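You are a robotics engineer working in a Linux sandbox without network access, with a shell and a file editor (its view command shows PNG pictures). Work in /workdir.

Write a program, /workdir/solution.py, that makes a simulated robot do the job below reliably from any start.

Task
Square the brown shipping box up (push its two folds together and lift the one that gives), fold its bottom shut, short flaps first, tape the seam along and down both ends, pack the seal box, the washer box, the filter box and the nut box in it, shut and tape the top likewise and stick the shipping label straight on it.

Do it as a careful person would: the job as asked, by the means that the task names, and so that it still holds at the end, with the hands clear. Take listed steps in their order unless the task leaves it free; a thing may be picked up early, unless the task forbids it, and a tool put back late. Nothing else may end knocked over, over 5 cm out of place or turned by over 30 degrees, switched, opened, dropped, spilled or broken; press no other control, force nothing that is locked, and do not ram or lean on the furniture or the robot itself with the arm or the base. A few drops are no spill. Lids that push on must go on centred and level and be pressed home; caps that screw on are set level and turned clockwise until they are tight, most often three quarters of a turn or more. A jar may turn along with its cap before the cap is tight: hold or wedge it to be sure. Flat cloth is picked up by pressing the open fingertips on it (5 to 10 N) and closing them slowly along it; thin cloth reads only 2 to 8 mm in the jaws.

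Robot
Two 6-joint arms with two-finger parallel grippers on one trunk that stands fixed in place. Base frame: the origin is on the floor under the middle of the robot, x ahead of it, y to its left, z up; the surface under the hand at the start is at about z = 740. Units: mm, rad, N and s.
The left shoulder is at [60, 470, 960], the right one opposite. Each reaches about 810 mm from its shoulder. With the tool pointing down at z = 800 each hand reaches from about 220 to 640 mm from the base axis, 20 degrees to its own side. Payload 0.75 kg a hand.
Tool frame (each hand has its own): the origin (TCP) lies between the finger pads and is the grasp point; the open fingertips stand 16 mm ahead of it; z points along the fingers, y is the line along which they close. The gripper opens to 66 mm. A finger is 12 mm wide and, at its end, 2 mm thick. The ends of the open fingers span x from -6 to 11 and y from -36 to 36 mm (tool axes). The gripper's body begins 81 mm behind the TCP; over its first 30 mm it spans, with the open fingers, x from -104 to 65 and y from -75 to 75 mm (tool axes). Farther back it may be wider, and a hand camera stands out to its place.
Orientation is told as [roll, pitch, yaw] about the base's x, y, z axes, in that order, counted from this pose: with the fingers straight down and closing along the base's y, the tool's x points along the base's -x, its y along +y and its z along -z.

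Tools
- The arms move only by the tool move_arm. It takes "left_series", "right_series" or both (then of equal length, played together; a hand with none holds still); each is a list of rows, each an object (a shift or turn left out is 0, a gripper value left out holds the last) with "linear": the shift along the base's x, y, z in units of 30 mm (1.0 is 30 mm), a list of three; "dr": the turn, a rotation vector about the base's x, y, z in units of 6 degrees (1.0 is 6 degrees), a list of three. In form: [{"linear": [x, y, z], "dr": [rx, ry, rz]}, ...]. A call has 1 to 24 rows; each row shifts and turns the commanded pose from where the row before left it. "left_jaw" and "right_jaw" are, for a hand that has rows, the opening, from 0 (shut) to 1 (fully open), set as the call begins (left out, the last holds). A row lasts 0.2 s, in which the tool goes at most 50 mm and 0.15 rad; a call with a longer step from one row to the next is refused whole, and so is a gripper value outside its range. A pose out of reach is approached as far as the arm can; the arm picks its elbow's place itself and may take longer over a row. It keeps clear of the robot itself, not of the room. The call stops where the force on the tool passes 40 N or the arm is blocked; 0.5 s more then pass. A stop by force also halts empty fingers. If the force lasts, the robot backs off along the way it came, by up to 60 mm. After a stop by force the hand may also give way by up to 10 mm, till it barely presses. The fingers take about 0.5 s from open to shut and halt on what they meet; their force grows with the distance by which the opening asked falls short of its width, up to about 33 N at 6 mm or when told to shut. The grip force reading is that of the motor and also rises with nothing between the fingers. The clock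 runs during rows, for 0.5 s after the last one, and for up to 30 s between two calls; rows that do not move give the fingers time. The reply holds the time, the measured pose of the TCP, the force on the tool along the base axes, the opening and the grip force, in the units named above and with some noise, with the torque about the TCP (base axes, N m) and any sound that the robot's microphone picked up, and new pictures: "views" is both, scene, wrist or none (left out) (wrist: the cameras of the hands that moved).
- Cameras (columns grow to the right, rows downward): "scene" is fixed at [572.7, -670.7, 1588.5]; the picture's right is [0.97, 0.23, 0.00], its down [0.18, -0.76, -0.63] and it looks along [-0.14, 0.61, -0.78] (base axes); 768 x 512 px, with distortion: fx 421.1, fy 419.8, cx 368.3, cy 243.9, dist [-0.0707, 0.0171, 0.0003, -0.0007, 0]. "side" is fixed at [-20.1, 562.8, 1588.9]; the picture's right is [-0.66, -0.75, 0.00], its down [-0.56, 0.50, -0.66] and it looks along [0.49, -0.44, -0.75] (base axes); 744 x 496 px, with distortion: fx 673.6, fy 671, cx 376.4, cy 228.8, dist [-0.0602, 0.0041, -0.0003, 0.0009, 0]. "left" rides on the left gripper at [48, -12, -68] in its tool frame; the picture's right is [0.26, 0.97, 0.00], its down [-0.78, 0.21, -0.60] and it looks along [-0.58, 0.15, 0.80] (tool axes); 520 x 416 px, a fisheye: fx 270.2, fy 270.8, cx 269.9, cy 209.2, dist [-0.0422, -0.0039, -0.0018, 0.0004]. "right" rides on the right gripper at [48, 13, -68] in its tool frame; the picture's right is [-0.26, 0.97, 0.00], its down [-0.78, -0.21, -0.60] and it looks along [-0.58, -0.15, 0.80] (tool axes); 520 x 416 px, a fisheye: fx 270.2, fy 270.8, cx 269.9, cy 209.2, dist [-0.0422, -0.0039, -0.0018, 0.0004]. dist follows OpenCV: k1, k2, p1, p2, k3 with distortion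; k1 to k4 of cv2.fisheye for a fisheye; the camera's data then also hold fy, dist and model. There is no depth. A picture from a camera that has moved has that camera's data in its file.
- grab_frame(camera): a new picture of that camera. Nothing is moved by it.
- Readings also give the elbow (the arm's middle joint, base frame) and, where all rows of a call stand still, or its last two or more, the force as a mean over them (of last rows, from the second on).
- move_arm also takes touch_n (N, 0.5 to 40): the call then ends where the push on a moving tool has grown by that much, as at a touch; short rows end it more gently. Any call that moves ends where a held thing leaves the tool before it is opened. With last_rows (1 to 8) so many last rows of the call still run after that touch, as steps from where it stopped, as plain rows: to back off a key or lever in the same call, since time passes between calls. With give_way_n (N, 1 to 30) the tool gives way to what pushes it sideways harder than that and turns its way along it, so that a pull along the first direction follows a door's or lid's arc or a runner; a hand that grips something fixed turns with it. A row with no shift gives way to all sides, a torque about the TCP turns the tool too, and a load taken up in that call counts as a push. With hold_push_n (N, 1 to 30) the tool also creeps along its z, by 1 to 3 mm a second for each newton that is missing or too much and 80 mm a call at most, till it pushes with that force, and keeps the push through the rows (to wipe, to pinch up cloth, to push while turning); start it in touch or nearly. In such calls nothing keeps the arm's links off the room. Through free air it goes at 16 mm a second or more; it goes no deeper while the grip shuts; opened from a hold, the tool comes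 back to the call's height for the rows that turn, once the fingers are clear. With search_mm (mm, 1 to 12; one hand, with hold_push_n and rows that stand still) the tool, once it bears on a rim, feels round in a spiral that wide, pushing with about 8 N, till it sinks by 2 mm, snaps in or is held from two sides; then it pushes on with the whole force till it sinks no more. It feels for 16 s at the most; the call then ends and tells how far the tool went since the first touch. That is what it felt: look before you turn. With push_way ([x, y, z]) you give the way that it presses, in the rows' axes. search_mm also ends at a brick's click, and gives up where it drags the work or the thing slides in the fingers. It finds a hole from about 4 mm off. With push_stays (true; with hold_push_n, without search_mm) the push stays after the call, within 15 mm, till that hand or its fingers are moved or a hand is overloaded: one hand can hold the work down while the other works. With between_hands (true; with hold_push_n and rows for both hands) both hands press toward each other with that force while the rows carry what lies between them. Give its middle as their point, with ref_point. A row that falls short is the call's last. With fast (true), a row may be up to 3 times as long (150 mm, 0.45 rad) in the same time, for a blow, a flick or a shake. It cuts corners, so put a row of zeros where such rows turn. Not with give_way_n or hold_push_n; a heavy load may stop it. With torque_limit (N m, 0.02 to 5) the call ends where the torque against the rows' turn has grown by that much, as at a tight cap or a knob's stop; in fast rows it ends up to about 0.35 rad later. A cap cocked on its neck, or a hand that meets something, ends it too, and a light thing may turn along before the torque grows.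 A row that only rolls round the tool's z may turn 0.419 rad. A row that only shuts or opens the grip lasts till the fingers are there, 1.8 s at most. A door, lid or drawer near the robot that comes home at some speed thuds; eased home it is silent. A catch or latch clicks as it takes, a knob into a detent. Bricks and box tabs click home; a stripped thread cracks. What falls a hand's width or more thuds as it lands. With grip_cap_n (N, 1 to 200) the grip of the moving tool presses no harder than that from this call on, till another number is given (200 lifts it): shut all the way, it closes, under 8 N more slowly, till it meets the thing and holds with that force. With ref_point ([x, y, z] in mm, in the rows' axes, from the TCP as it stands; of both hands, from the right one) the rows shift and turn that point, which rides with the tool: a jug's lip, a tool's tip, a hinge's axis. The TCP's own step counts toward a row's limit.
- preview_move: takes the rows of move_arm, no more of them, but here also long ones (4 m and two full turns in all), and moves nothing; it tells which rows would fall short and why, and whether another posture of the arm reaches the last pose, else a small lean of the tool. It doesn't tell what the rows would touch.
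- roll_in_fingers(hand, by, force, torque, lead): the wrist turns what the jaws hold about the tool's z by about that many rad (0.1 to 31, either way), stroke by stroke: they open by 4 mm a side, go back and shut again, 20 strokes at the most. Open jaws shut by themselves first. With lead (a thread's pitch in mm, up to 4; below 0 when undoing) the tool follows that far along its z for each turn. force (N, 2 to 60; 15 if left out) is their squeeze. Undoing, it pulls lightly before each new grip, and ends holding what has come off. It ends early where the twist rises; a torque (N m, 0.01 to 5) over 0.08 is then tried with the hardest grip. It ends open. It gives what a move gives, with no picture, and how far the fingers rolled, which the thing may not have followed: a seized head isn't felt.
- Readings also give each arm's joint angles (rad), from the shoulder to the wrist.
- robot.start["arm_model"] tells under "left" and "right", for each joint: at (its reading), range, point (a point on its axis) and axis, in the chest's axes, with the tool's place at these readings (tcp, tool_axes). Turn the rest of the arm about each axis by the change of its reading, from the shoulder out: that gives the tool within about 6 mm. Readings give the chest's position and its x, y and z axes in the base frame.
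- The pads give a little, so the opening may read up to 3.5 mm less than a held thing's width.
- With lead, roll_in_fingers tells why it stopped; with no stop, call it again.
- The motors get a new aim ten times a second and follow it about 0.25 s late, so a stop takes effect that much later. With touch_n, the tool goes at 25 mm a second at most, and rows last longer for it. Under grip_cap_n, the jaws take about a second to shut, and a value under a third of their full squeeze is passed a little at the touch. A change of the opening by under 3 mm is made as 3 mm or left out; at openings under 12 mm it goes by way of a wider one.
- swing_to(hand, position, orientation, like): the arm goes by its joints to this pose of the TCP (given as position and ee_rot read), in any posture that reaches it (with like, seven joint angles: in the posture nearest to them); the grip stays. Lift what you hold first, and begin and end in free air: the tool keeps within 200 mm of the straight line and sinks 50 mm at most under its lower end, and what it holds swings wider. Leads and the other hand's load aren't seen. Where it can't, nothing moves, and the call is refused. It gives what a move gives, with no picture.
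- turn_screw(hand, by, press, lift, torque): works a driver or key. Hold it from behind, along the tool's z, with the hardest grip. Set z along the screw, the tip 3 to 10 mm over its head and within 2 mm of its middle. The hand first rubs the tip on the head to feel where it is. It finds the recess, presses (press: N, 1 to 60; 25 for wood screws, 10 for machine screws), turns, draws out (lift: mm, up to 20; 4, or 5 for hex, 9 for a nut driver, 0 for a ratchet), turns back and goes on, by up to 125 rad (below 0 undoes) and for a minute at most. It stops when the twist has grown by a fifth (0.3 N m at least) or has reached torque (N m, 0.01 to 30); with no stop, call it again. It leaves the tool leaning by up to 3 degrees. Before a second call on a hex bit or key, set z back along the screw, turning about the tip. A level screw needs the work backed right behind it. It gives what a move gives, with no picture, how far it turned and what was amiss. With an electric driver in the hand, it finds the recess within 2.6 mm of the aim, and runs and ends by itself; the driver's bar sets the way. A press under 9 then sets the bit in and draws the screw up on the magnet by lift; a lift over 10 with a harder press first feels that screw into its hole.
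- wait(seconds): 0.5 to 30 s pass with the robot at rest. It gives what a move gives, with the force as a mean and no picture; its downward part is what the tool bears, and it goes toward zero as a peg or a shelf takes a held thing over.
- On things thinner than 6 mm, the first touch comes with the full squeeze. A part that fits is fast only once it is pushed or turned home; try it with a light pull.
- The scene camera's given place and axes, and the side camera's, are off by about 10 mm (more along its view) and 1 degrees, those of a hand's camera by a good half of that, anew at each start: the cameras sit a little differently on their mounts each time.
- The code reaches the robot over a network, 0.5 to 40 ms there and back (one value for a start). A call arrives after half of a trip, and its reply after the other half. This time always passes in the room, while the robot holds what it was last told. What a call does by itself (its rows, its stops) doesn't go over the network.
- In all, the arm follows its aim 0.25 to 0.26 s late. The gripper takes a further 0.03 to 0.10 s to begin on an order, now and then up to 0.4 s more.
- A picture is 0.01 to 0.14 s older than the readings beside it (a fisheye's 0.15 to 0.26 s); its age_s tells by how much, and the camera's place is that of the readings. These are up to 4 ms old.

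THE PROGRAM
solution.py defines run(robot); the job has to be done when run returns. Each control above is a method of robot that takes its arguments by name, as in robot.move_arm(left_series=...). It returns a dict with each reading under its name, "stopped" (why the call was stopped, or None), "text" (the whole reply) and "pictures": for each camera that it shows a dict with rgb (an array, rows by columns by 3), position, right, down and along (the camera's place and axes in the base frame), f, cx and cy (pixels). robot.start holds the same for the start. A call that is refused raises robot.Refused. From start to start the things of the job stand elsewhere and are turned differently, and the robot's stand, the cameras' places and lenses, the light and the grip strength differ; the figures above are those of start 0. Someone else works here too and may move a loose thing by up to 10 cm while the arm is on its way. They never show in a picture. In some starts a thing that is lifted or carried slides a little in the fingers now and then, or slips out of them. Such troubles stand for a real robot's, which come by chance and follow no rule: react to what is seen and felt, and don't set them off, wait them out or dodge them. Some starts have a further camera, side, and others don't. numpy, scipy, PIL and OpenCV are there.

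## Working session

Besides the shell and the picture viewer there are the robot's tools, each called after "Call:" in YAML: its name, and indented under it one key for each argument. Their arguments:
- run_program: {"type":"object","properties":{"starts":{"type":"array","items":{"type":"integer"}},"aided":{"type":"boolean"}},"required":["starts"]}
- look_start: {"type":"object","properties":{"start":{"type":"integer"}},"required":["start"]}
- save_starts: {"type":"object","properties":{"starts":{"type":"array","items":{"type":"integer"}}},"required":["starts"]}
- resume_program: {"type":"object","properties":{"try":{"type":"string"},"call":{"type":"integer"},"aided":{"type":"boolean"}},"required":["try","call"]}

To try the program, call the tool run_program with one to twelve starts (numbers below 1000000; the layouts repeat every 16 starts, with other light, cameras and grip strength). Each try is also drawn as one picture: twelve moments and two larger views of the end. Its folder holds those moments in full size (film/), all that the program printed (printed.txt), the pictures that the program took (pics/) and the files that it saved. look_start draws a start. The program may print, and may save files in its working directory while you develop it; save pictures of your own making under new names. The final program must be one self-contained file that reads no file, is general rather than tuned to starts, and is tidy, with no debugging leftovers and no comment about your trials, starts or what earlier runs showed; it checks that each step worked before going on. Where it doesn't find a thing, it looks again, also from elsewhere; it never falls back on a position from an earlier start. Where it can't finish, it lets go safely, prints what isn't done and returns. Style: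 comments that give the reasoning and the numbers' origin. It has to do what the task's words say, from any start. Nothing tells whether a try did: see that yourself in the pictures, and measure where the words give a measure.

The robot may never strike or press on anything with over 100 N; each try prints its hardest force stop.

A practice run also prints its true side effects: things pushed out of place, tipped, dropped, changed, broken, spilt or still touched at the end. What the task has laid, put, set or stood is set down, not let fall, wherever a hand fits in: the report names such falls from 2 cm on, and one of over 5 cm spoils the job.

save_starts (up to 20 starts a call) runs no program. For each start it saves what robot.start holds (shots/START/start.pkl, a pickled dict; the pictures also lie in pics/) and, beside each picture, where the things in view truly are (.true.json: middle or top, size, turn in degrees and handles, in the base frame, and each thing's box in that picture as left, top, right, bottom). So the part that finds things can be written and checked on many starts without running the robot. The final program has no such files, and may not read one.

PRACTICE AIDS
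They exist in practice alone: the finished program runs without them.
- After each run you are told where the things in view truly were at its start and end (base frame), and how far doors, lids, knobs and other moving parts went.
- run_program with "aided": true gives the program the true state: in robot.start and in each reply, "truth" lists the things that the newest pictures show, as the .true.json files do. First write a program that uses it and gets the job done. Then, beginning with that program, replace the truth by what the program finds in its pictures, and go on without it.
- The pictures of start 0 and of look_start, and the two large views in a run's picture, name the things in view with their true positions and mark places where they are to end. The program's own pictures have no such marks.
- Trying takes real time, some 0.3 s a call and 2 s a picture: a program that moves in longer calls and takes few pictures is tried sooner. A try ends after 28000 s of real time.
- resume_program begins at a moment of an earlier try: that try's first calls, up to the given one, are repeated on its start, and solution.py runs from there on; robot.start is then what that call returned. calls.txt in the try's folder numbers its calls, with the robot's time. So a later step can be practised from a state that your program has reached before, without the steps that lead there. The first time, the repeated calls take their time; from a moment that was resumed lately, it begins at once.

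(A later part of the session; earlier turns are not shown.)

```bash
cd /workdir && ls runs | tail -30; cat tmp/gp.py; cat tmp/driver.py; ls src; cat dev2.py 2>/dev/null | head -220
```

```text
102_start205
102_start206
102_start207
103_start167
104_start167
105_start192
106_start208
106_start210
106_start211
106_start212
106_start214
106_start215
106_start216
106_start219
106_start220
106_start221
106_start222
106_start223
107_start304
107_start305
107_start306
107_start307
107_start309
107_start310
107_start311
107_start313
107_start316
107_start317
107_start318
107_start319
import sys
sys.path.insert(0,'/workdir/tmp')
from proof import *
from main import *
def vw(f):
    pic=json.load(open(f[:-4]+'.json')); pic['rgb']=cv2.imread(f)[...,::-1].copy(); return View(pic,(1.5,0.3))
def right_view(run,c):
    G={c:f for t,f,c in grabs('/workdir/runs/'+run)}; v=vw(G[c]); v.pose=MOUNT['right']
    return v
if __name__=='__main__':
  ims=[]
  for run,cs in (('107_start319',(285,328,375,421,457)),('107_start309',(642,660,710,748,798))):
    for c in cs:
        v=right_view(run,c); handle=GUN_GRIP.inv()@Pose(GUN_GRIP.p); parts=[(p-GUN_GRIP.p,yaw,half) for p,yaw,half in GUN+[TAPE_RUN]]
        for spread,gs in (([5,1,5,2,8,1.5],[[0,0,0,0,d,0] for d in (0,-6,6,-12)]),([12,1,12,4,10,3],[[x,0,z,0,d,0] for x,z in ((0,0),(10,-12),(20,0),(0,-18)) for d in (0,10,-10)])):
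            fit=locate([v],[v.warm()],rigid(parts,handle),gs,spread,np.zeros(6),enough=0.8)
            G=Pose(GUN_GRIP.p)@adjusted(handle,fit.x).inv()
            print(run[-3:],c,'q%.2f n%d'%(fit.quality,fit.found),f0(fit.x),'grip',f1(G.p),'delta %.1f'%np.degrees(np.arctan2(-G.R[2,2],G.R[0,2])))
            if c in (285,328,421):
                im=gamma(v.rgb,0.7).copy(); uv,rim,good,tr=fit.marks[0]
                for p,g in zip(uv,good): cv2.circle(im,(int(p[0]),int(p[1])),2,(0,255,0) if g else (0,0,255),-1)
                ims.append(label(im,str(c)))
  save('/workdir/tmp/v.png',montage(ims,3))
import sys
sys.path.insert(0,'/workdir')
from dev2 import *
def run(robot):
    drive(robot)
__pycache__
boxwork.py
closing.py
geo.py
goods.py
head.txt
labelling.py
main.py
motion.py
packing.py
seeing.py
shapes.py
squaring.py
taping.py
turning.py
vision.py
from dev import *
from seeing import *
import json,time,traceback
def truth_of(rig): return getattr(rig,'truth',{})
class Spy:
    """passes calls on, keeps the newest truth and counts"""
    def __init__(self,robot): self._r=robot; self.start=robot.start; self.Refused=robot.Refused; self.n=0; self.T={}; self.last=robot.start
    def __getattr__(self,name):
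        f=getattr(self._r,name)
        def call(**k):
            r=f(**k); self.n+=1
            if r.get('truth'): self.T.update(things(r)); self.now=things(r)
            if 'left_position' in r: self.last=r
            for l in r.get('text','').split('\n'):
                if l.startswith('heard') and not set(l[7:].split(', '))<={'rip','snap'} or 'slip' in l or 'left the' in l or 'leaves' in l: P('   HEARD',l[:120])
            return r
        return call
import camtools
class LRig(Rig):
    nlook=0
    def force(self,hand): return vec(*self.reply[hand+'_force'])
    def play(self,paths,jaws=None,**o):
        fr=[f for f in traceback.extract_stack() if '/src/' in f.filename and 'motion' not in f.filename or f.filename.endswith('built.py') and f.name not in dir(Rig)]
        at=(fr[-1].name,fr[-1].lineno) if fr else ''
        if traceback.extract_stack()[-2].name=='travel':
            for h,p in paths.items():
                z=[q.p[2] for q in p]; lo=min(self.aim[h].p[2],z[-1])
                if min(z)<lo-25 and min(z)<1000: P('   DIP',at,h,'%.0f under %.0f at'%(lo-min(z),lo),f0(p[int(np.argmin(z))].p))
        try: Rig.play(self,paths,jaws,**o)
        except Snag as e:
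            P('   STOP',at,str(e)[:70],{h:f0(np.degrees(self.joints(h))) for h in paths}); raise
        short=[k[:40]+':'+str(v)[:60] for k,v in self.reply.items() if ' hand' in k]
        if short: P('   SHORT',at,short)
    def reach(self,*a,**k):
        try: Rig.reach(self,*a,**k)
        except Snag as e:
            if 'its place' in str(e): P('   SNAG reach',traceback.extract_stack()[-2].name,traceback.extract_stack()[-2].lineno)
            raise
    def gunlog(self,T,G):
        import exp3
        K=exp3.gun_pose(self); I=self.robot.T; side='bottom' if T.p[2]>880 else 'top'
        c,m=T.inv()@(self.aim['right']@G.inv()).p,T.inv()@(self.pose('right')@G.inv()).p; t=vec(0,0,0); dl=0; sh=vec(0,0)
        if K is not None and 'front %s flap'%side in I and 'back %s flap'%side in I:
            a,b=vec(*I['front %s flap'%side]['centre']),vec(*I['back %s flap'%side]['centre']); yaw=(I['brown shipping box']['yaw']+32+45)%90-45-32
            B=level([*(a+b)[:2]/2,919.75 if side=='bottom' else 845.5],yaw); g=K.inv()@self.pose('right'); t=B.inv()@K.p; dl=np.degrees(np.arctan2(-g.R[2,2],g.R[0,2])); sh=(T.inv()@B.p)[:2]
        heard=''.join(l[7:] for l in self.reply['text'].split('\n') if l.startswith('heard')); tilt=0 if K is None else np.degrees(np.arctan2((T.R.T@K.R[:,0])[0],-K.R[2,0]))
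        P('   tk c%-16s m%-16s t%-16s%1s box%s dl%.0f w%.1f tilt%.0f F%s %s'%(f0(c),f0(m),f0(t),'S' if 'snap' in self.reply['text'] else '',f0(sh),dl,self.width('right'),tilt,f0(T.R.T@self.force('right')),heard))
    def rolled(self,F):
        I=things(self.reply); b=I.get('brown shipping box')
        k=[k for k in ('front top flap','back top flap') if k in I]
        if not b or not k: return '?'
        w=I.get('back wall') if k[0][0]=='b' else b
        if not w: return '?'
        d=F.R.T@(vec(*I[k[0]]['centre'])-w['centre']); c=F.inv()@vec(*b['centre'])
        if os.environ.get('FILM'): self.robot.grab_frame(camera='scene')
        return 'roll %.0f ctr %s F %s %s'%(np.degrees(np.arctan2(d[0],-d[2])),f0(c),f0(F.R.T@self.force('left')),f0(F.R.T@self.force('right')))
    def packed(self,T):
        I=self.robot.T; b=I['inside']; B=level([*b['top'][:2],T.p[2]],b['yaw']); B=B if B.R[0,0]*T.R[0,0]+B.R[1,0]*T.R[1,0]>0 else B@Pose(R=turn(Z,180))
        P('   in box',' '.join('%s %s y%.0f t%d'%(k[:3],f0(B.inv()@vec(*t['centre'])),(t['yaw']-azimuth_of(B.R[:,0])+45)%180-45,t['tilt']) for k,t in I.items() if k in('seal box','washer box','filter box','nut box','shipping label') and np.linalg.norm(vec(*t['centre'])-T.p)<150))
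    def griplog(self,G):
        import exp3; self.track=[]
        P('   seen grip',f1(G.p),'delta %.1f'%np.degrees(np.arctan2(-G.R[2,2],G.R[0,2])),'twist %.1f'%np.degrees(np.arcsin(G.R[1,2]))); exp3.true_grip(self)
    def look(self,*hands):
        views=Rig.look(self,*hands); os.makedirs('looks',exist_ok=True); LRig.nlook+=1
        pickle.dump(dict(hands=hands,truth=dict(self.robot.T),t=self.reply['t'],tool={h:(self.pose(h).p,self.pose(h).R) for h in HANDS},
            views=[(dict({k:v for k,v in w.pic.items() if k!='rgb'},png=cv2.imencode('.png',w.rgb)[1]),w.pose.p,w.pose.R,self.slack,self.cast[h]) for h,w in zip(hands,views)]),open('looks/%03d.pk'%LRig.nlook,'wb'))
        return views
    def seen(self,what,views,fit):
        P('  see#%d'%LRig.nlook,what,'q%.2f n%d'%(fit.quality,fit.found),f0(fit.x),'|',tstr(self.robot.now if hasattr(self.robot,'now') else {},what))
    def note(self,tag,*more):
        if more: return P(tag,*[f1(m) if isinstance(m,np.ndarray) and m.ndim==1 else ('%.1f'%m if isinstance(m,float) else m) for m in more])
        P(tag,' '.join('%s e%s F%s'%(h[0],f0(self.pose(h).p-self.aim[h].p),f0(self.force(h))) for h in HANDS),tstr(things(self.reply),'box'))
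def tstr(T,what):
    if 'box' in what and not any(n in what for n in ('seal','washer','filter','nut')):
        b=T.get('brown shipping box',{}); w=T.get('left wall',{}).get('now') or (180-T['back wall']['now'] if 'back wall' in T else -1)
        return '%s y%s t%s c%.0f '%(f0(b.get('centre',[])),b.get('yaw'),b.get('tilt'),w)+' '.join('%s=%.0f'%(k[0]+k.split()[1][0],T[k]['now']) for k in sorted(T,key=lambda k:(k.split()+[''])[1]+k) if k.endswith('flap') and abs(T[k]['now'])>1.5)
    for k,t in T.items():
        if 'centre' in t and k.split()[-2:]==what.split()[-2:] or ('label' in what and 'label' in k): return '%s y%s t%s'%(f0(t['centre']),t['yaw'],t['tilt'])
    return ''
def load_look(run,n):
    import glob
    d=pickle.load(open(glob.glob('/workdir/runs/%s/looks/%03d.pk'%(run if '_' in run else run+'*',n))[0],'rb')); views=[]
    for pic,p,R,slack,cast in d['views']:
        w=View(dict(pic,rgb=cv2.imdecode(pic['png'],1)),slack,cast); w.pose=Pose(p,R); views.append(w)
    return views,d
NAMES='survey square_box stand_up fold1 tape1 turn_over pack fold2 tape2 stick_label'.split()
def drive(robot,resume=None,until=None,steps=None):
    """resume: (run folder, step name)"""
    import main
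    spy=Spy(robot); job=main.Job(LRig(spy)); steps=steps or list(zip(NAMES,[s for _,s in main.STEPS])); names=[n for n,_ in steps]
    first=0
    if resume:
        S=pickle.load(open('/workdir/runs/%s/ck_%s.pk'%resume,'rb')); job.__dict__.update(S['job']); job.rig.__dict__.update(S['rig']); first=names.index(resume[1]) if resume[1] in names else 0
    try:
        for name,s in steps[first:]+[('end',main.clear_hands)]:
            job.rig.wait(0.5)
            pickle.dump(dict(t=job.rig.reply['t'],job={k:v for k,v in job.__dict__.items() if k!='rig'},rig={k:v for k,v in job.rig.__dict__.items() if k not in('robot','reply','views')}),open('ck_%s.pk'%name,'wb'))
            P('=== %s t%.0f n%d'%(name,job.rig.reply['t'],spy.n))
            if name==until: break
            s(job)
    except Trouble as e: P('TROUBLE',e)
    except Exception: P(traceback.format_exc()[-900:])
```

```bash
cd /workdir && cat src/squaring.py src/turning.py src/labelling.py
```

```text
from seeing import *

# ---- Squaring the box up and standing it bottom up ----

# Turned like this, the box has one long side to each shoulder, and the gun can pass both its ends.
SPOT_YAW = -32.0
# The corner angle from which the shut fingers fit under the leaning end wall.
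AJAR = 32


def survey(job):
    """Calibrates the arms, and chooses the spot for the work: wholly on the table, and clear of the gun."""
    rig = job.rig
    for _ in range(3):
        job.lying = calibrate(rig, find_flat_box(rig))
        if job.lying is not None:
            break
    else:
        raise Trouble('the cameras could not be calibrated')
    edge = find_table_edge(rig)
    job.gun = job.idle = see_gun(rig, Pose([590, -380, TABLE + 35]), 400)
    job.spot = vec(np.clip(edge + 130, 380, 415), max(-45, job.gun.p[1] + 256))


def flat_press(frame, height):
    """The hands over the flat box, which reaches from y = -260 to 110 in its frame."""
    return {h: frame @ tip_pose(vec(-30, y, height), hand_axes(-SIDE[h] * 48, 77), TIP)
            for h, y in (('left', 50), ('right', -190))}


def slide_flat(rig, flat, goal):
    """Both hands press their open fingertips on the flat box, which grips them better than the table, and move it."""
    start, end = lying_frame(flat), lying_frame(goal)
    # A half open box is pressed flat again on the way down.
    rig.travel(**flat_press(start, 80 + 2 * INNER_W * np.sin(np.radians(flat[4]))))
    rig.reach(**flat_press(start, 30))
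    drag = 4 * capped(end.p - start.p, 10) / 10
    for frame, force in ((start, -5 * Z), (end, drag - 5 * Z)):
        rig.move(**{h: rig.loaded(h, p, (force, TIP)) for h, p in flat_press(frame, 12).items()}, step=8)
    rig.move(**flat_press(end, 25), step=8)
    rig.anchor(*HANDS)
    rig.rise(TABLE + 120, *HANDS)


def flat_goal(job):
    """The nearest place where both fingertips find table beside the flat box and the right hand clears the gun."""
    x, y, z, yaw, corner = job.lying
    y = max(min(y, 110), job.gun.p[1] + np.interp(job.gun.p[0], [560, 600], [452, 432]))
    return vec(np.clip(x, 472, 478), y, z, np.clip(yaw, -3, 2), min(corner, 12))


def place_flat(job):
    for _ in range(4):
        job.lying = see_lying_box(job.rig, job.lying)
        goal = flat_goal(job)
        job.rig.note('flat', job.lying, goal)
        if np.all(np.abs(goal - job.lying) < [8, 8, 1, 3, 1]):
            return
        slide_flat(job.rig, job.lying, goal)
    job.lying = see_lying_box(job.rig, job.lying)


def spatula(point, azimuth, dip, width):
    """The hand with one finger above the other and the lower fingertip at `point`."""
    R = tool_axes(heading(azimuth, dip), heading(azimuth, dip - 90))
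    return tip_pose(point, R, (3, -max(2, width / 2 + 1), 16))


def clamp_pose(frame, x, z):
    return frame @ spatula(vec(x, -20, z), -4, 45, 0)


def wedge_pose(frame, y, z):
    return frame @ spatula(vec(-75, y, z), 95, 63, 66)


def lifting_pose(frame, angle, shut):
    """The right fingertip on the end wall, which turns up about the fold between the two lower panels."""
    a = np.radians(angle)
    radius = 125 if shut else np.interp(angle, [0, 30, 80], [145, 144, 138])
    point = vec(np.interp(angle, [10, 60], [-75, -40]), -INNER_L - radius * np.cos(a) - 3 * np.sin(a),
                2 + radius * np.sin(a) - 3 * min(0, np.cos(a)))
    azimuth, dip = np.interp(angle, [60, 130], [95, 82]), np.interp(angle, [10, 50], [63, 47])
    return first_in_reach('right', [frame @ spatula(point, azimuth - 1.5 * k, dip - k, 0 if shut else 66) for k in range(14)])


def close_look(job, hand):
    """The lying box as this hand's own camera sees it from where it is, which takes the arm's last errors out."""
    views = job.rig.look(hand)
    fit = Fit(views, [views[0].cardboard()], lying_box, job.lying, [10, 10, 4, 3, 0], reaches=(30, 20, 12, 6, 4, 3))
    job.rig.seen('the lying box ' + hand, views, fit)
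    if fit.quality < 0.45:
        raise Snag('the box is not where it was')
    return lying_frame(fit.x)


def press_down(rig, hand, pose, force):
    """Presses the fingertip on what lies at `pose`; returns how much higher it has come to rest."""
    rig.move(**{hand: rig.loaded(hand, pose, (-force * Z, TIP)).shifted(-3 * Z)}, step=4)
    return rig.pose(hand).p[2] - pose.p[2]


def clamp_flap(job):
    """The lower long flap stands out 4 mm from under the short flap above it. The left fingertip comes in at the
    height of the gap between the two until it nudges the box, and presses on that ledge. Returns the height of the
    hand with the tip on the bare table."""
    rig = job.rig
    # In a box that has begun to open, the finger can go farther in under the short flap.
    deeper = np.interp(job.lying[4], [5, 15], [0, 10])
    for height in (5.5, 7.0, 4.5):
        rig.reach(left=clamp_pose(lying_frame(job.lying), -146, 30))
        frame = close_look(job, 'left')
        rig.reach(left=clamp_pose(frame, -140, 10), step=10)
        frame = frame.shifted(press_down(rig, 'left', clamp_pose(frame, -140, 0), 4) * Z)
        rig.move(left=clamp_pose(frame, -140, 12), step=6)
        for x in (-134, -128, -122):
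            rig.reach(left=clamp_pose(frame, x + deeper, height + deeper / 3), within=1.0, step=4)
        # Pressed harder, the thin fingertip digs into the board's edge and stays caught in it.
        rest = press_down(rig, 'left', clamp_pose(frame, deeper - 119.5, 0), 2.5)
        rig.note('  rest', frame.inv() @ (rig.pose('left') @ vec(3, -2, 16)))
        if 1.8 < rest < 6.5:
            return clamp_pose(frame, 0, 0).p[2]
        release_flap(rig, frame)
    raise Snag('the fingertip missed the flap')


def release_flap(rig, frame):
    rig.move(left=rig.pose('left').shifted(3 * Z), step=5)
    rig.move(left=rig.aim['left'].shifted(frame.R @ vec(-30, 0, 24)), step=10)
    rig.anchor('left')


def swing_wall(rig, frame, start, end, shut):
    angles = np.linspace(start, end, int(abs(end - start) / 8) + 2)[1:]
    rig.move(right=[lifting_pose(frame, a, shut) for a in angles], step=12)


def strip_off(rig, frame, angle):
    """A box that has got away from the left fingertip may hang on the right one, caught between two flaps. It is laid
    down again and held flat while that finger is drawn out."""
    release_flap(rig, frame)
    swing_wall(rig, frame, angle, 4, False)
    rig.move(left=rig.aim['left'].shifted(150 * Z))
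    rig.travel(left=flat_press(frame, 150)['left'], jaws={'left': 66})
    rig.move(left=rig.loaded('left', flat_press(frame, 12)['left'], (-8 * Z, TIP)), step=12)
    rig.move(right=[wedge_pose(frame, -295, 12), wedge_pose(frame, -295, 80)], step=12)
    rig.move(left=flat_press(frame, 100)['left'])


def lift_fold(job, floor):
    """The right finger's pad presses against the right fold, which lies 5 mm over the table, and carries it up."""
    rig = job.rig
    rig.reach(right=wedge_pose(lying_frame(job.lying), -285, 30))
    frame = close_look(job, 'right')
    rig.reach(right=wedge_pose(frame, -278, 10), step=10)
    frame = frame.shifted(press_down(rig, 'right', wedge_pose(frame, -278, 0), 6) * Z)
    rig.move(right=wedge_pose(frame, -278, 8), step=6)
    for y in (-268, -257):
        rig.reach(right=wedge_pose(frame, y, 2.5), within=1.5, step=5)
    rig.note('  in', frame.inv() @ (rig.pose('right') @ vec(3, -34, 16)))
    for start, end in ((0, 30), (30, 65), (65, 82), (82, 100)):
        swing_wall(rig, frame, start, end, False)
        if rig.pose('left').p[2] < floor + 1.2:
            strip_off(rig, frame, end)
            raise Snag('the box has got away from the left fingertip')
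    rig.wait(10)
    # The hand lets the wall spring back, to about half of its angle; leaving earlier would drag the box along.
    swing_wall(rig, frame, 100, 43, False)
    rig.move(right=[rig.aim['right'].shifted(frame.R @ vec(0, -25, z)) for z in (10, 60)], step=15)


def overfold(job, depth):
    """The creases spring back by about 45 degrees, so the shut fingertips lay the wall over by that much too far."""
    rig, frame, corner = job.rig, lying_frame(job.lying), job.lying[4]
    start = lifting_pose(frame, corner - 14, True)
    rig.travel(right=start.shifted(frame.R @ vec(0, -40, 60)), jaws={'right': 0})
    rig.reach(right=[start.shifted(frame.R @ vec(0, -25, 0)), start])
    swing_wall(rig, frame, corner - 14, depth, True)
    rig.note('deep')
    rig.wait(20)
    swing_wall(rig, frame, depth, 60, True)


def see_corner(job, hands):
    job.rig.rise(TABLE + 220, *hands)
    job.lying = see_lying_box(job.rig, job.lying, hands)
    return job.lying[4]


def open_up(job):
    """The left hand holds the left fold's side down; the right one pushes its fold towards it and lifts it."""
    rig, depth = job.rig, 135
    if job.lying[4] > 90:
        return rig.wait(20)
    if job.lying[4] < AJAR or job.lying[4] < 60 and np.any(np.abs(flat_goal(job) - job.lying) > [50, 50, 1, 18, 1]):
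        place_flat(job)
    frame = lying_frame(job.lying)
    rig.travel(left=clamp_pose(frame, -160, 130), right=wedge_pose(frame, -285, 170), jaws={'left': 0, 'right': 66})
    floor = clamp_flap(job)
    if job.lying[4] < AJAR:
        lift_fold(job, floor)
    for _ in range(3):
        if rig.pose('left').p[2] < floor + 1.2 or not AJAR <= see_corner(job, ['right']) < 86:
            break
        depth = 135 if job.lying[4] < 65 else min(150, depth + 91 - job.lying[4])
        overfold(job, depth)
    release_flap(rig, frame)


def square_box(job):
    for _ in range(5):
        try:
            open_up(job)
        except Snag:
            withdraw(job.rig, TABLE + 220)
        if 83 < see_corner(job, HANDS) < 103:
            return
    raise Trouble('the box could not be squared up')


def lying_pose(values):
    """The lying box's middle and axes: x along it, y up, z away from the robot."""
    corner = np.radians(values[4])
    return lying_frame(values) @ Pose([0, -INNER_W * np.cos(corner), BOARD + INNER_W * np.sin(corner)], LYING)


def tip_up(job):
    """The left hand takes the upper long flap at the near end and stands the box on its far end, bottom up."""
    rig = job.rig
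    box = lying_pose(job.lying)
    grip = Pose([25 - INNER_W * np.cos(np.radians(job.lying[4])), 76.75, -102], tool_axes(turn(Y, -25) @ Z, Y))
    way, swing = [], SPOT_YAW + 90 - job.lying[3]
    for s in np.linspace(0, 1, 10):
        R = turn(Z, s * swing) @ box.R @ turn(X, 90 * s)
        xy = box.p[:2] + (job.spot - box.p[:2]) * min(1, 1.5 * s)
        way.append(Pose([*xy, TABLE + 12 + 127 * abs(R[2, 2]) + HALF_W * abs(R[2, 1])], R) @ grip)
    park(rig, 'right')
    rig.travel(left=(box @ grip @ Pose(-70 * Z)).shifted(90 * Z), jaws={'left': 66})
    rig.reach(left=box @ grip @ Pose(-60 * Z))
    rig.reach(left=box @ grip, step=15)
    rig.move(jaws={'left': 0}, rest=4)
    rig.note('pinched', rig.width('left'))
    if rig.width('left') < 1:
        raise Snag('the flap is not between the fingers')
    rig.move(left=way[0], step=10)
    rig.move(left=way[1:], step=20)
    rig.move(left=way[-1].shifted(-12 * Z), step=8, rest=2)
    rig.note('down')
    rig.move(jaws={'left': 50}, rest=3)
    rig.move(left=rig.aim['left'] @ Pose(-70 * Z), step=20)


def stand_up(job):
    """A box that has slid out of the fingers on the way has either come to stand or fallen back."""
    rig = job.rig
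    job.box = Box(level([*job.spot, TABLE + 127 + HALF_H], SPOT_YAW), 180 - job.lying[4], np.zeros(4), 0)
    for _ in range(4):
        try:
            tip_up(job)
        except Snag:
            withdraw(rig, job.box.top.p[2] + 115)
        with suppress(Trouble):
            return see_box(job)
        see_corner(job, HANDS)
    raise Trouble('the box could not be stood up')
from taping import *

# ---- Turning the box over and opening it wide ----

# Here the left hand reaches the box's floor upright.
PACKING_SPOT = vec(385, 25)
# By the panels' areas the centre of weight lies 11 mm from the middle, towards the open end. Held there, the box turns
# with the fingertips; a centimetre off, its weight would swing it round.
PIVOT = 12.0
# The pivot's height over the table with the box on its flaps, on its end and on its bottom.
PIVOT_HEIGHTS = (127 - PIVOT, HALF_L, HALF_H + PIVOT)


def resting_box(corner):
    """Values: x and y of the pivot, yaw, and the number of quarter turns made from bottom up."""
    body = box_slabs(vec(corner), np.full((1, 4), 90.0), np.zeros((1, 4)))
    body.p = body.p + PIVOT * Z
    return lambda v: body.moved(np.column_stack([v[:, :2], TABLE + np.interp(v[:, 3], range(3), PIVOT_HEIGHTS)]),
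                                turns(Z, v[:, 2]) @ turns(-Y, 90 * v[:, 3]))


def pivot_pose(hand, done, share, gap=0.0):
    """Shut fingertips on a long wall (level axes at the pivot), rolled with the box through a share of the quarter turn
    that follows `done` others. The hands lean just enough to keep the grippers above the table and the small boxes;
    leaning more, the tips lose their hold. The right hand begins its second turn 35 degrees ahead, since at a roll of
    about 180 degrees its camera mount hangs as low as the handle of the tape gun."""
    quarters = done + share
    if hand == 'left':
        R = hand_axes(-84, 26 + quarters, 130 + 95 * quarters)
    else:
        R = hand_axes(102, 12.5 + quarters, 252 - 93 * quarters - 35 * done)
    return tip_pose(SIDE[hand] * (HALF_W + 1 + gap) * Y, R, TIP)


def quarter_turn(rig, state, goal):
    """Both hands pinch the box between their fingertips, lift it, roll it a quarter turn and set it down. One pinch
    does not last through half a turn."""
    done = round(state[3])
    start, end = (level([*v[:2], TABLE + PIVOT_HEIGHTS[round(v[3])]], v[2]) for v in (state, goal))
    trim = {h: np.zeros(3) for h in HANDS}

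    def on_the_way(share):
        # The corners sweep 161 mm round the pivot at the open end and 131 mm at the other, and pass 2 cm over the table.
        height = np.interp(4 * share, range(5), ((150, 178, 178, 165, 130), (135, 150, 150, 135, 95))[done])
        return Pose([*start.towards(end, share).p[:2], TABLE + height], start.towards(end, min(1, 2 * share)).R), share

    def carry(frames, step):
        frame, share = frames[-1]
        across = frame.R[:, 1]
        rig.move(**{h: [rig.loaded(h, f @ pivot_pose(h, done, s), (-SIDE[h] * 11 * across, TIP)).shifted(trim[h])
                        for f, s in frames] for h in HANDS}, step=step)
        lag = {h: frame @ pivot_pose(h, done, share) @ TIP - rig.pose(h) @ TIP for h in HANDS}
        rig.note('s %.2f' % share, frame.R.T @ lag['left'], frame.R.T @ lag['right'], rig.rolled(frame))
        if (lag['left'] - lag['right']) @ across > 15:
            raise Snag('the box is not between the fingertips')
        for h in HANDS:
            trim[h] += 0.6 * (lag[h] + across * ((sum(lag.values()) / 2 - lag[h]) @ across))

    rig.travel(left=(start @ pivot_pose('left', done, 0, 50)).shifted(120 * Z),
               right=(start @ pivot_pose('right', done, 0, 60)).shifted(170 * Z), jaws={h: 0 for h in HANDS})
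    rig.move(**{h: (start @ pivot_pose(h, done, 0, 28)).shifted(15 * Z) for h in HANDS})
    rig.reach(**{h: start @ pivot_pose(h, done, 0, 6) for h in HANDS}, within=2)
    carry([(start, 0)], 6)
    for first, last in ((0, 0), (0, 0.5), (0.5, 0.75), (0.75, 1)):
        carry([on_the_way(s) for s in np.linspace(first, last, 5)[1:]], 12)
    carry([(end, 1)], 6)
    rig.move(**{h: (end @ pivot_pose(h, done, 1, 18)).shifted(12 * Z) for h in HANDS}, step=6)
    rig.move(**{h: (end @ pivot_pose(h, done, 1, 45)).shifted(70 * Z) for h in HANDS})


def see_turned(rig, corner, guesses):
    """Either way up the box has the same outline; the tape tells which side is on top."""
    def examine(views):
        paints = [view.cardboard() for view in views]
        return locate(views, paints, resting_box(corner), guesses, [25, 25, 8, 0], [130, 130, 35, 0])

    rig.rise(TABLE + 2 * HALF_L + 50, *HANDS)
    state = sight(rig, HANDS, vec(*guesses[0][:2], TABLE + 150), examine, 'the box').x
    if state[3] != 1:
        state[3] = 0 if taped(rig.views, level([*state[:2], TABLE + 127 + HALF_H], state[2]), SEAM).mean() > 0.5 else 2
    return state


def turn_over(job):
    rig, box = job.rig, job.box
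    state = vec(*box.top.p[:2], azimuth_of(box.top.R[:, 0]), 0)
    # On its end the box stands 15 mm nearer, which keeps its flaps off the instruction board.
    goals = vec(*(job.spot + PACKING_SPOT) / 2 - [15, 0], SPOT_YAW, 1), vec(*PACKING_SPOT, SPOT_YAW, 2)
    for _ in range(6):
        goal = goals[round(state[3])]
        try:
            quarter_turn(rig, state, goal)
        except Snag:
            withdraw(rig, TABLE + 2 * HALF_L + 50)
        state = see_turned(rig, box.corner, [goal, state])
        if state[3] == 2:
            job.box = Box(level([*state[:2], TABLE + 2 * HALF_H], state[2]), 180 - box.corner, np.zeros(4), 90)
            return
    raise Trouble('the box could not be turned over')


def inner_pose(hand, angle):
    """Shut fingertips on the inner face of the long flap on that hand's side."""
    out = SIDE[hand] * Y
    up, normal = flap_axes(out, angle)
    R = hand_axes(-3, 58) if hand == 'left' else hand_axes(92, 62)
    return touching(hinge_of(out) + 58 * up - BOARD / 2 * normal, -normal, R)


def splay_flaps(job):
    """Both long flaps are pushed outward at once, so the box stays where it is. From 80 degrees they return to 45."""
    rig, top, rests = job.rig, job.box.top, {'left': job.box.far, 'right': job.box.near}
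    start = {h: top @ inner_pose(h, min(rests[h], 0) + 12) for h in HANDS}
    rig.travel(**{h: above(top, p).shifted(SIDE[h] * 20 * top.R[:, 1]) for h, p in start.items()}, jaws={h: 0 for h in HANDS})
    rig.reach(**{h: p.shifted(40 * Z) for h, p in start.items()})
    rig.reach(**start, step=10)
    rig.move(**{h: [rig.loaded(h, top @ inner_pose(h, a), (top.R @ flap_axes(SIDE[h] * Y, a)[1]
                                                         * crease_force(5 - a, -rests[h], 8), TIP))
                    for a in np.linspace(min(rests[h], 0) + 5, -80, 12)] for h in HANDS}, step=8)
    rig.note('splayed')
    rig.wait(2)
    rig.move(**{h: [top @ inner_pose(h, a) for a in (-70, -50, -30)] + [(top @ inner_pose(h, -10)).shifted(60 * Z)]
                for h in HANDS}, step=12)


def open_wide(job):
    """The left hand only gets down into the box if that stands near it, with the long flaps spread."""
    for _ in range(6):
        astray = off_spot(job.box, PACKING_SPOT, 25, 8)
        if not astray and max(job.box.near, job.box.far) < -32:
            return
        try:
            if astray:
                drag_box(job, PACKING_SPOT)
            else:
                splay_flaps(job)
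        except Snag:
            withdraw(job.rig, job.box.top.p[2] + 115)
        see_box(job, job.box.flaps if astray else [0, 0, -45, -45])
    raise Trouble('the box could not be made ready for packing')
from packing import *

# ---- Labelling ----

# The label's axes: origin in its middle, x along it and away from the end that overhangs the feeder.
# One finger goes under that end's right corner and one over it.
LABEL_GRIP = tip_pose(vec(-46, -26, 0), turn(Y, 22) @ hand_axes(55, 0, 90), (2, 0, 11))
# The label goes on the near flap, where the hand reaches it and its 76 mm are still wholly on the top.
LABEL_Y = -33.0


def push_out(job):
    """The hand that lays the label reaches back over the robot's platform unless the box stands 395 mm out."""
    rig, top = job.rig, job.box.top
    way = (400 - top.p[0]) / top.R[0, 1]
    if way > 12:
        top = top @ Pose(-ALONG * X)
        rig.travel(right=(top @ back_stop(25)).shifted(70 * Z), jaws={'right': 60})
        rig.reach(right=top @ back_stop(15))
        rig.move(right=top @ back_stop(-way), step=8)
        rig.move(right=(top @ back_stop(25 - way)).shifted(70 * Z))
        job.box.top = job.box.top @ Pose(way * Y)
    see_box(job)


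def take_label(job):
    """The feeder is sought beside the gun's mat."""
    rig, centre = job.rig, job.gun @ vec(-100, -85, 0)
    centre[2] = FEEDER
    label = sight(rig, ['right'], centre, lambda views: fit_label(views[0], centre, 160, range(-40, 41, 8)),
                  'the label', 230, 88).pose
    grip = (label @ LABEL_GRIP).shifted(4 * Z)
    ready = grip @ Pose(-45 * Z)
    rig.travel(right=ready.shifted(90 * Z), jaws={'right': 30})
    rig.reach(right=ready)
    view, = rig.look('right')
    again = Sighting(view, view.white(), LABEL_HALF, 1, label, 1)
    rig.seen('the label', None, again)
    if again.quality < 0.7 or apart(again.pose, label)[0] > 9:
        raise Snag('the label is not where it was')
    rig.reach(right=grip, step=10)
    rig.move(jaws={'right': 0}, rest=4, grip_cap_n=200)
    rig.move(right=[grip.shifted(45 * Z), grip.shifted(vec(-20, 0, 130))], step=12)


def hanging_label(held):
    """The label as six strips that droop like a beam. Values: shift and turn of the held end, slope of the free one."""
    def shape(v):
        slope = 22 + (v[:, 6:] - 22) * (1 - (1 - np.arange(6) / 5) ** 3)
        R = turns(Y, slope.ravel()).reshape(-1, 6, 3, 3)
        along = R[..., 0] * LABEL_HALF[0] / 3
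        return placed(Slabs(np.cumsum(along, 1) - along / 2, R, [LABEL_HALF / [6, 1, 1]] * 6), held, v)
    return shape


def label_askew(rig):
    """The label sags and turns between the pads. Returns the angle by which its free end hangs to the side."""
    views = rig.look('left')
    held = rig.pose('right') @ LABEL_GRIP.inv() @ Pose([-LABEL_HALF[0], 0, 4])
    fit = locate(views, [views[0].white()], hanging_label(held), [[0, 0, 0, -6, 0, yaw, 42] for yaw in (0, 12, -12)],
                 [6, 6, 3, 5, 4, 10, 10], [15, 15, 0, 0, 0, 25, 0], enough=0.7, spacing=4)
    rig.seen('the label held', views, fit)
    if fit.found < 25:
        raise Snag('the label is not between the fingers')
    first, *_, last = held.inv() @ hanging_label(held)(fit.x[None]).p[0]
    return np.degrees(np.arcsin((last - first)[1] / (LABEL_HALF[0] * 5 / 3)))


def lay_label(job):
    """The free end touches first and sticks; the hand then comes down and back, so that the label lies out flat."""
    rig, top = job.rig, job.box.top @ Pose(LABEL_Y * Y)

    def at(x, z, y=0):
        return top @ Pose([x, y, z]) @ LABEL_GRIP

    # The wrist has to roll over on the way, which tips the hand down; the label must stay above the feeder meanwhile.
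    first, last = (rig.solve('right', pose) for pose in (rig.aim['right'], at(14, 105)))
    way = [forward('right', first + (last - first) * s)[0] for s in (0.15, 0.3, 0.5, 0.7, 0.85)]
    rig.travel(right=[Pose([*pose.p[:2], FEEDER + 195], pose.R) for pose in way] + [at(14, 105)],
               left=vantage('left', top @ vec(0, 0, 70), 230, -40, 88))
    rig.reach(right=at(14, 105))
    askew = label_askew(rig)
    rig.note('askew', askew)
    rig.packed(top)
    top = top @ Pose().turned(turn(Z, -askew), vec(*LABEL_GRIP.p[:2], 0))
    rig.reach(right=at(14, 80))
    rig.reach(right=at(13, 50), step=6)
    rig.reach(right=at(2, 20), step=6)
    rig.move(jaws={'right': 12}, rest=3)
    rig.move(right=at(-3, 25, -30), step=6)
    rig.move(right=at(2, 80, -90), step=12)


def label_on_box(job):
    """The label's pose, if it lies on the box's top."""
    rig, top = job.rig, see_box(job).top
    rig.travel(left=vantage('left', top.p, 280, -40, 92))
    seen = fit_label(rig.look('left')[0], top.p, 70, azimuth_of(top.R[:, 0]) + np.arange(-40, 41, 8))
    rig.seen('the label', None, seen)
    rig.packed(top)
    return level([*seen.pose.p[:2], top.p[2]], azimuth_of(seen.pose.R[:, 0])) if seen.quality > 0.7 else None


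def press_label(job, label):
    """Dabs the label down from its middle outward; wiping could shift it before the glue holds."""
    rig, R = job.rig, hand_axes(90, 66)
    park(rig, 'left')
    rig.travel(right=label @ touching(40 * Z, Z, R, 20), jaws={'right': 20})
    for x in (0, 40, -40):
        for y in (0, 27, -27):
            dab = label @ touching(vec(x, y, 0), Z, R, 20)
            rig.move(right=dab.shifted(14 * Z), step=15)
            with suppress(Snag):
                rig.move(right=rig.loaded('right', dab, (-5 * Z, TIP)), step=8)
            rig.note('dab', (label.inv() @ (rig.pose('right') @ TIP))[2], rig.force('right')[2])
            rig.move(right=dab.shifted(14 * Z), step=15)


def stick_label(job):
    for _ in range(4):
        try:
            push_out(job)
            take_label(job)
            lay_label(job)
        except Snag:
            withdraw(job.rig, job.box.top.p[2] + 115)
        label = label_on_box(job)
        if label:
            break
    else:
        raise Trouble('the label could not be laid on the box')
    press_label(job, label)
    label = label_on_box(job)
    if not label or apart(label, job.box.top)[1] > 7:
        raise Trouble('the label does not lie straight on the box')
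```

```bash
cd /workdir && for r in runs/106_start* runs/102_start*; do echo $r; grep -B2 -A3 -E "^=== tape[12]" $r/printed.txt | grep -E "see#|held" | cut -c1-190; done | head -120
```

```text
runs/106_start208
runs/106_start210
runs/106_start211
runs/106_start212
runs/106_start214
runs/106_start215
runs/106_start216
runs/106_start219
runs/106_start220
runs/106_start221
runs/106_start222
runs/106_start223
runs/102_start192
runs/102_start194
runs/102_start196
runs/102_start198
runs/102_start199
runs/102_start200
runs/102_start201
runs/102_start202
runs/102_start203
runs/102_start205
runs/102_start206
runs/102_start207
```

```bash
cd /workdir && cat runs/107_start309/printed.txt; cat runs/107_start319/printed.txt; cat tmp/proof.py | head -40
```

```text
Done after 28 s: find the box and the tape gun.
Done after 228 s: square the box up.
Done after 256 s: stand it bottom up.
Done after 346 s: fold the bottom shut.
Done after 471 s: tape the bottom.
Done after 543 s: turn the box over.
Done after 731 s: pack the four small boxes.
Done after 857 s: fold the top shut.
Snag: the roller does not get over the edge.
Done after 1210 s: tape the top.
Done after 1310 s: stick the label on.
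Done after 28 s: find the box and the tape gun.
Done after 236 s: square the box up.
Done after 262 s: stand it bottom up.
Done after 353 s: fold the bottom shut.
Snag: stopped in row 4 (right hand): the force on the tool passed its limit at 50 N (the readings are from after the stop); the commanded pose is now the measured one.
Done after 688 s: tape the bottom.
Done after 756 s: turn the box over.
Done after 956 s: pack the four small boxes.
Done after 1079 s: fold the top shut.
Done after 1207 s: tape the top.
Done after 1317 s: stick the label on.
import sys,glob,re,os,json
sys.path.insert(0,'/workdir')
from dev2 import *
from tools import *
def grabs(run):
    G=[]
    for f in sorted(glob.glob(run+'/pics/*.png'),key=lambda f:int(os.path.basename(f).split('_')[0])): G.append((int(os.path.basename(f).split('_')[0]),f))
    T={int(l.split()[0]):float(l.split()[1]) for l in open(run+'/calls.txt') if l[0].isdigit()}
    G=[g for g in G if g[0]>0]; calls=[int(l.split()[0]) for l in open(run+'/calls.txt') if 'grab_frame' in l]
    assert len(calls)==len(G),(len(calls),len(G))
    return [(T[c],f,c) for c,(_,f) in zip(calls,G)]
def done(run): return {m.group(2):float(m.group(1)) for m in re.finditer(r'Done after (\d+) s: (.*)\.',open(run+'/printed.txt').read())}
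if __name__=='__main__':
    runs=sorted(glob.glob('/workdir/runs/%s_*'%sys.argv[1]))[int(sys.argv[2]):int(sys.argv[3])]; ims=[]
    for run in runs:
        G,D=grabs(run),done(run); sel=[]
        for k,n in (('tape the bottom',2),('pack the four small boxes',2),('tape the top',2),('stick the label on',1)):
            g=[f for t,f,c in G if t<=D.get(k,1e9)+0.6][-n:]; sel+=g[:1] if k[0]=='p' else g
        for f in sel: ims.append(label(cv2.resize(gamma(cv2.imread(f)[...,::-1],0.75)[0:320,70:450],None,fx=0.72,fy=0.72,interpolation=cv2.INTER_AREA),run[-3:]))
    save('/workdir/tmp/v%s.png'%sys.argv[2],montage(ims,6))
```

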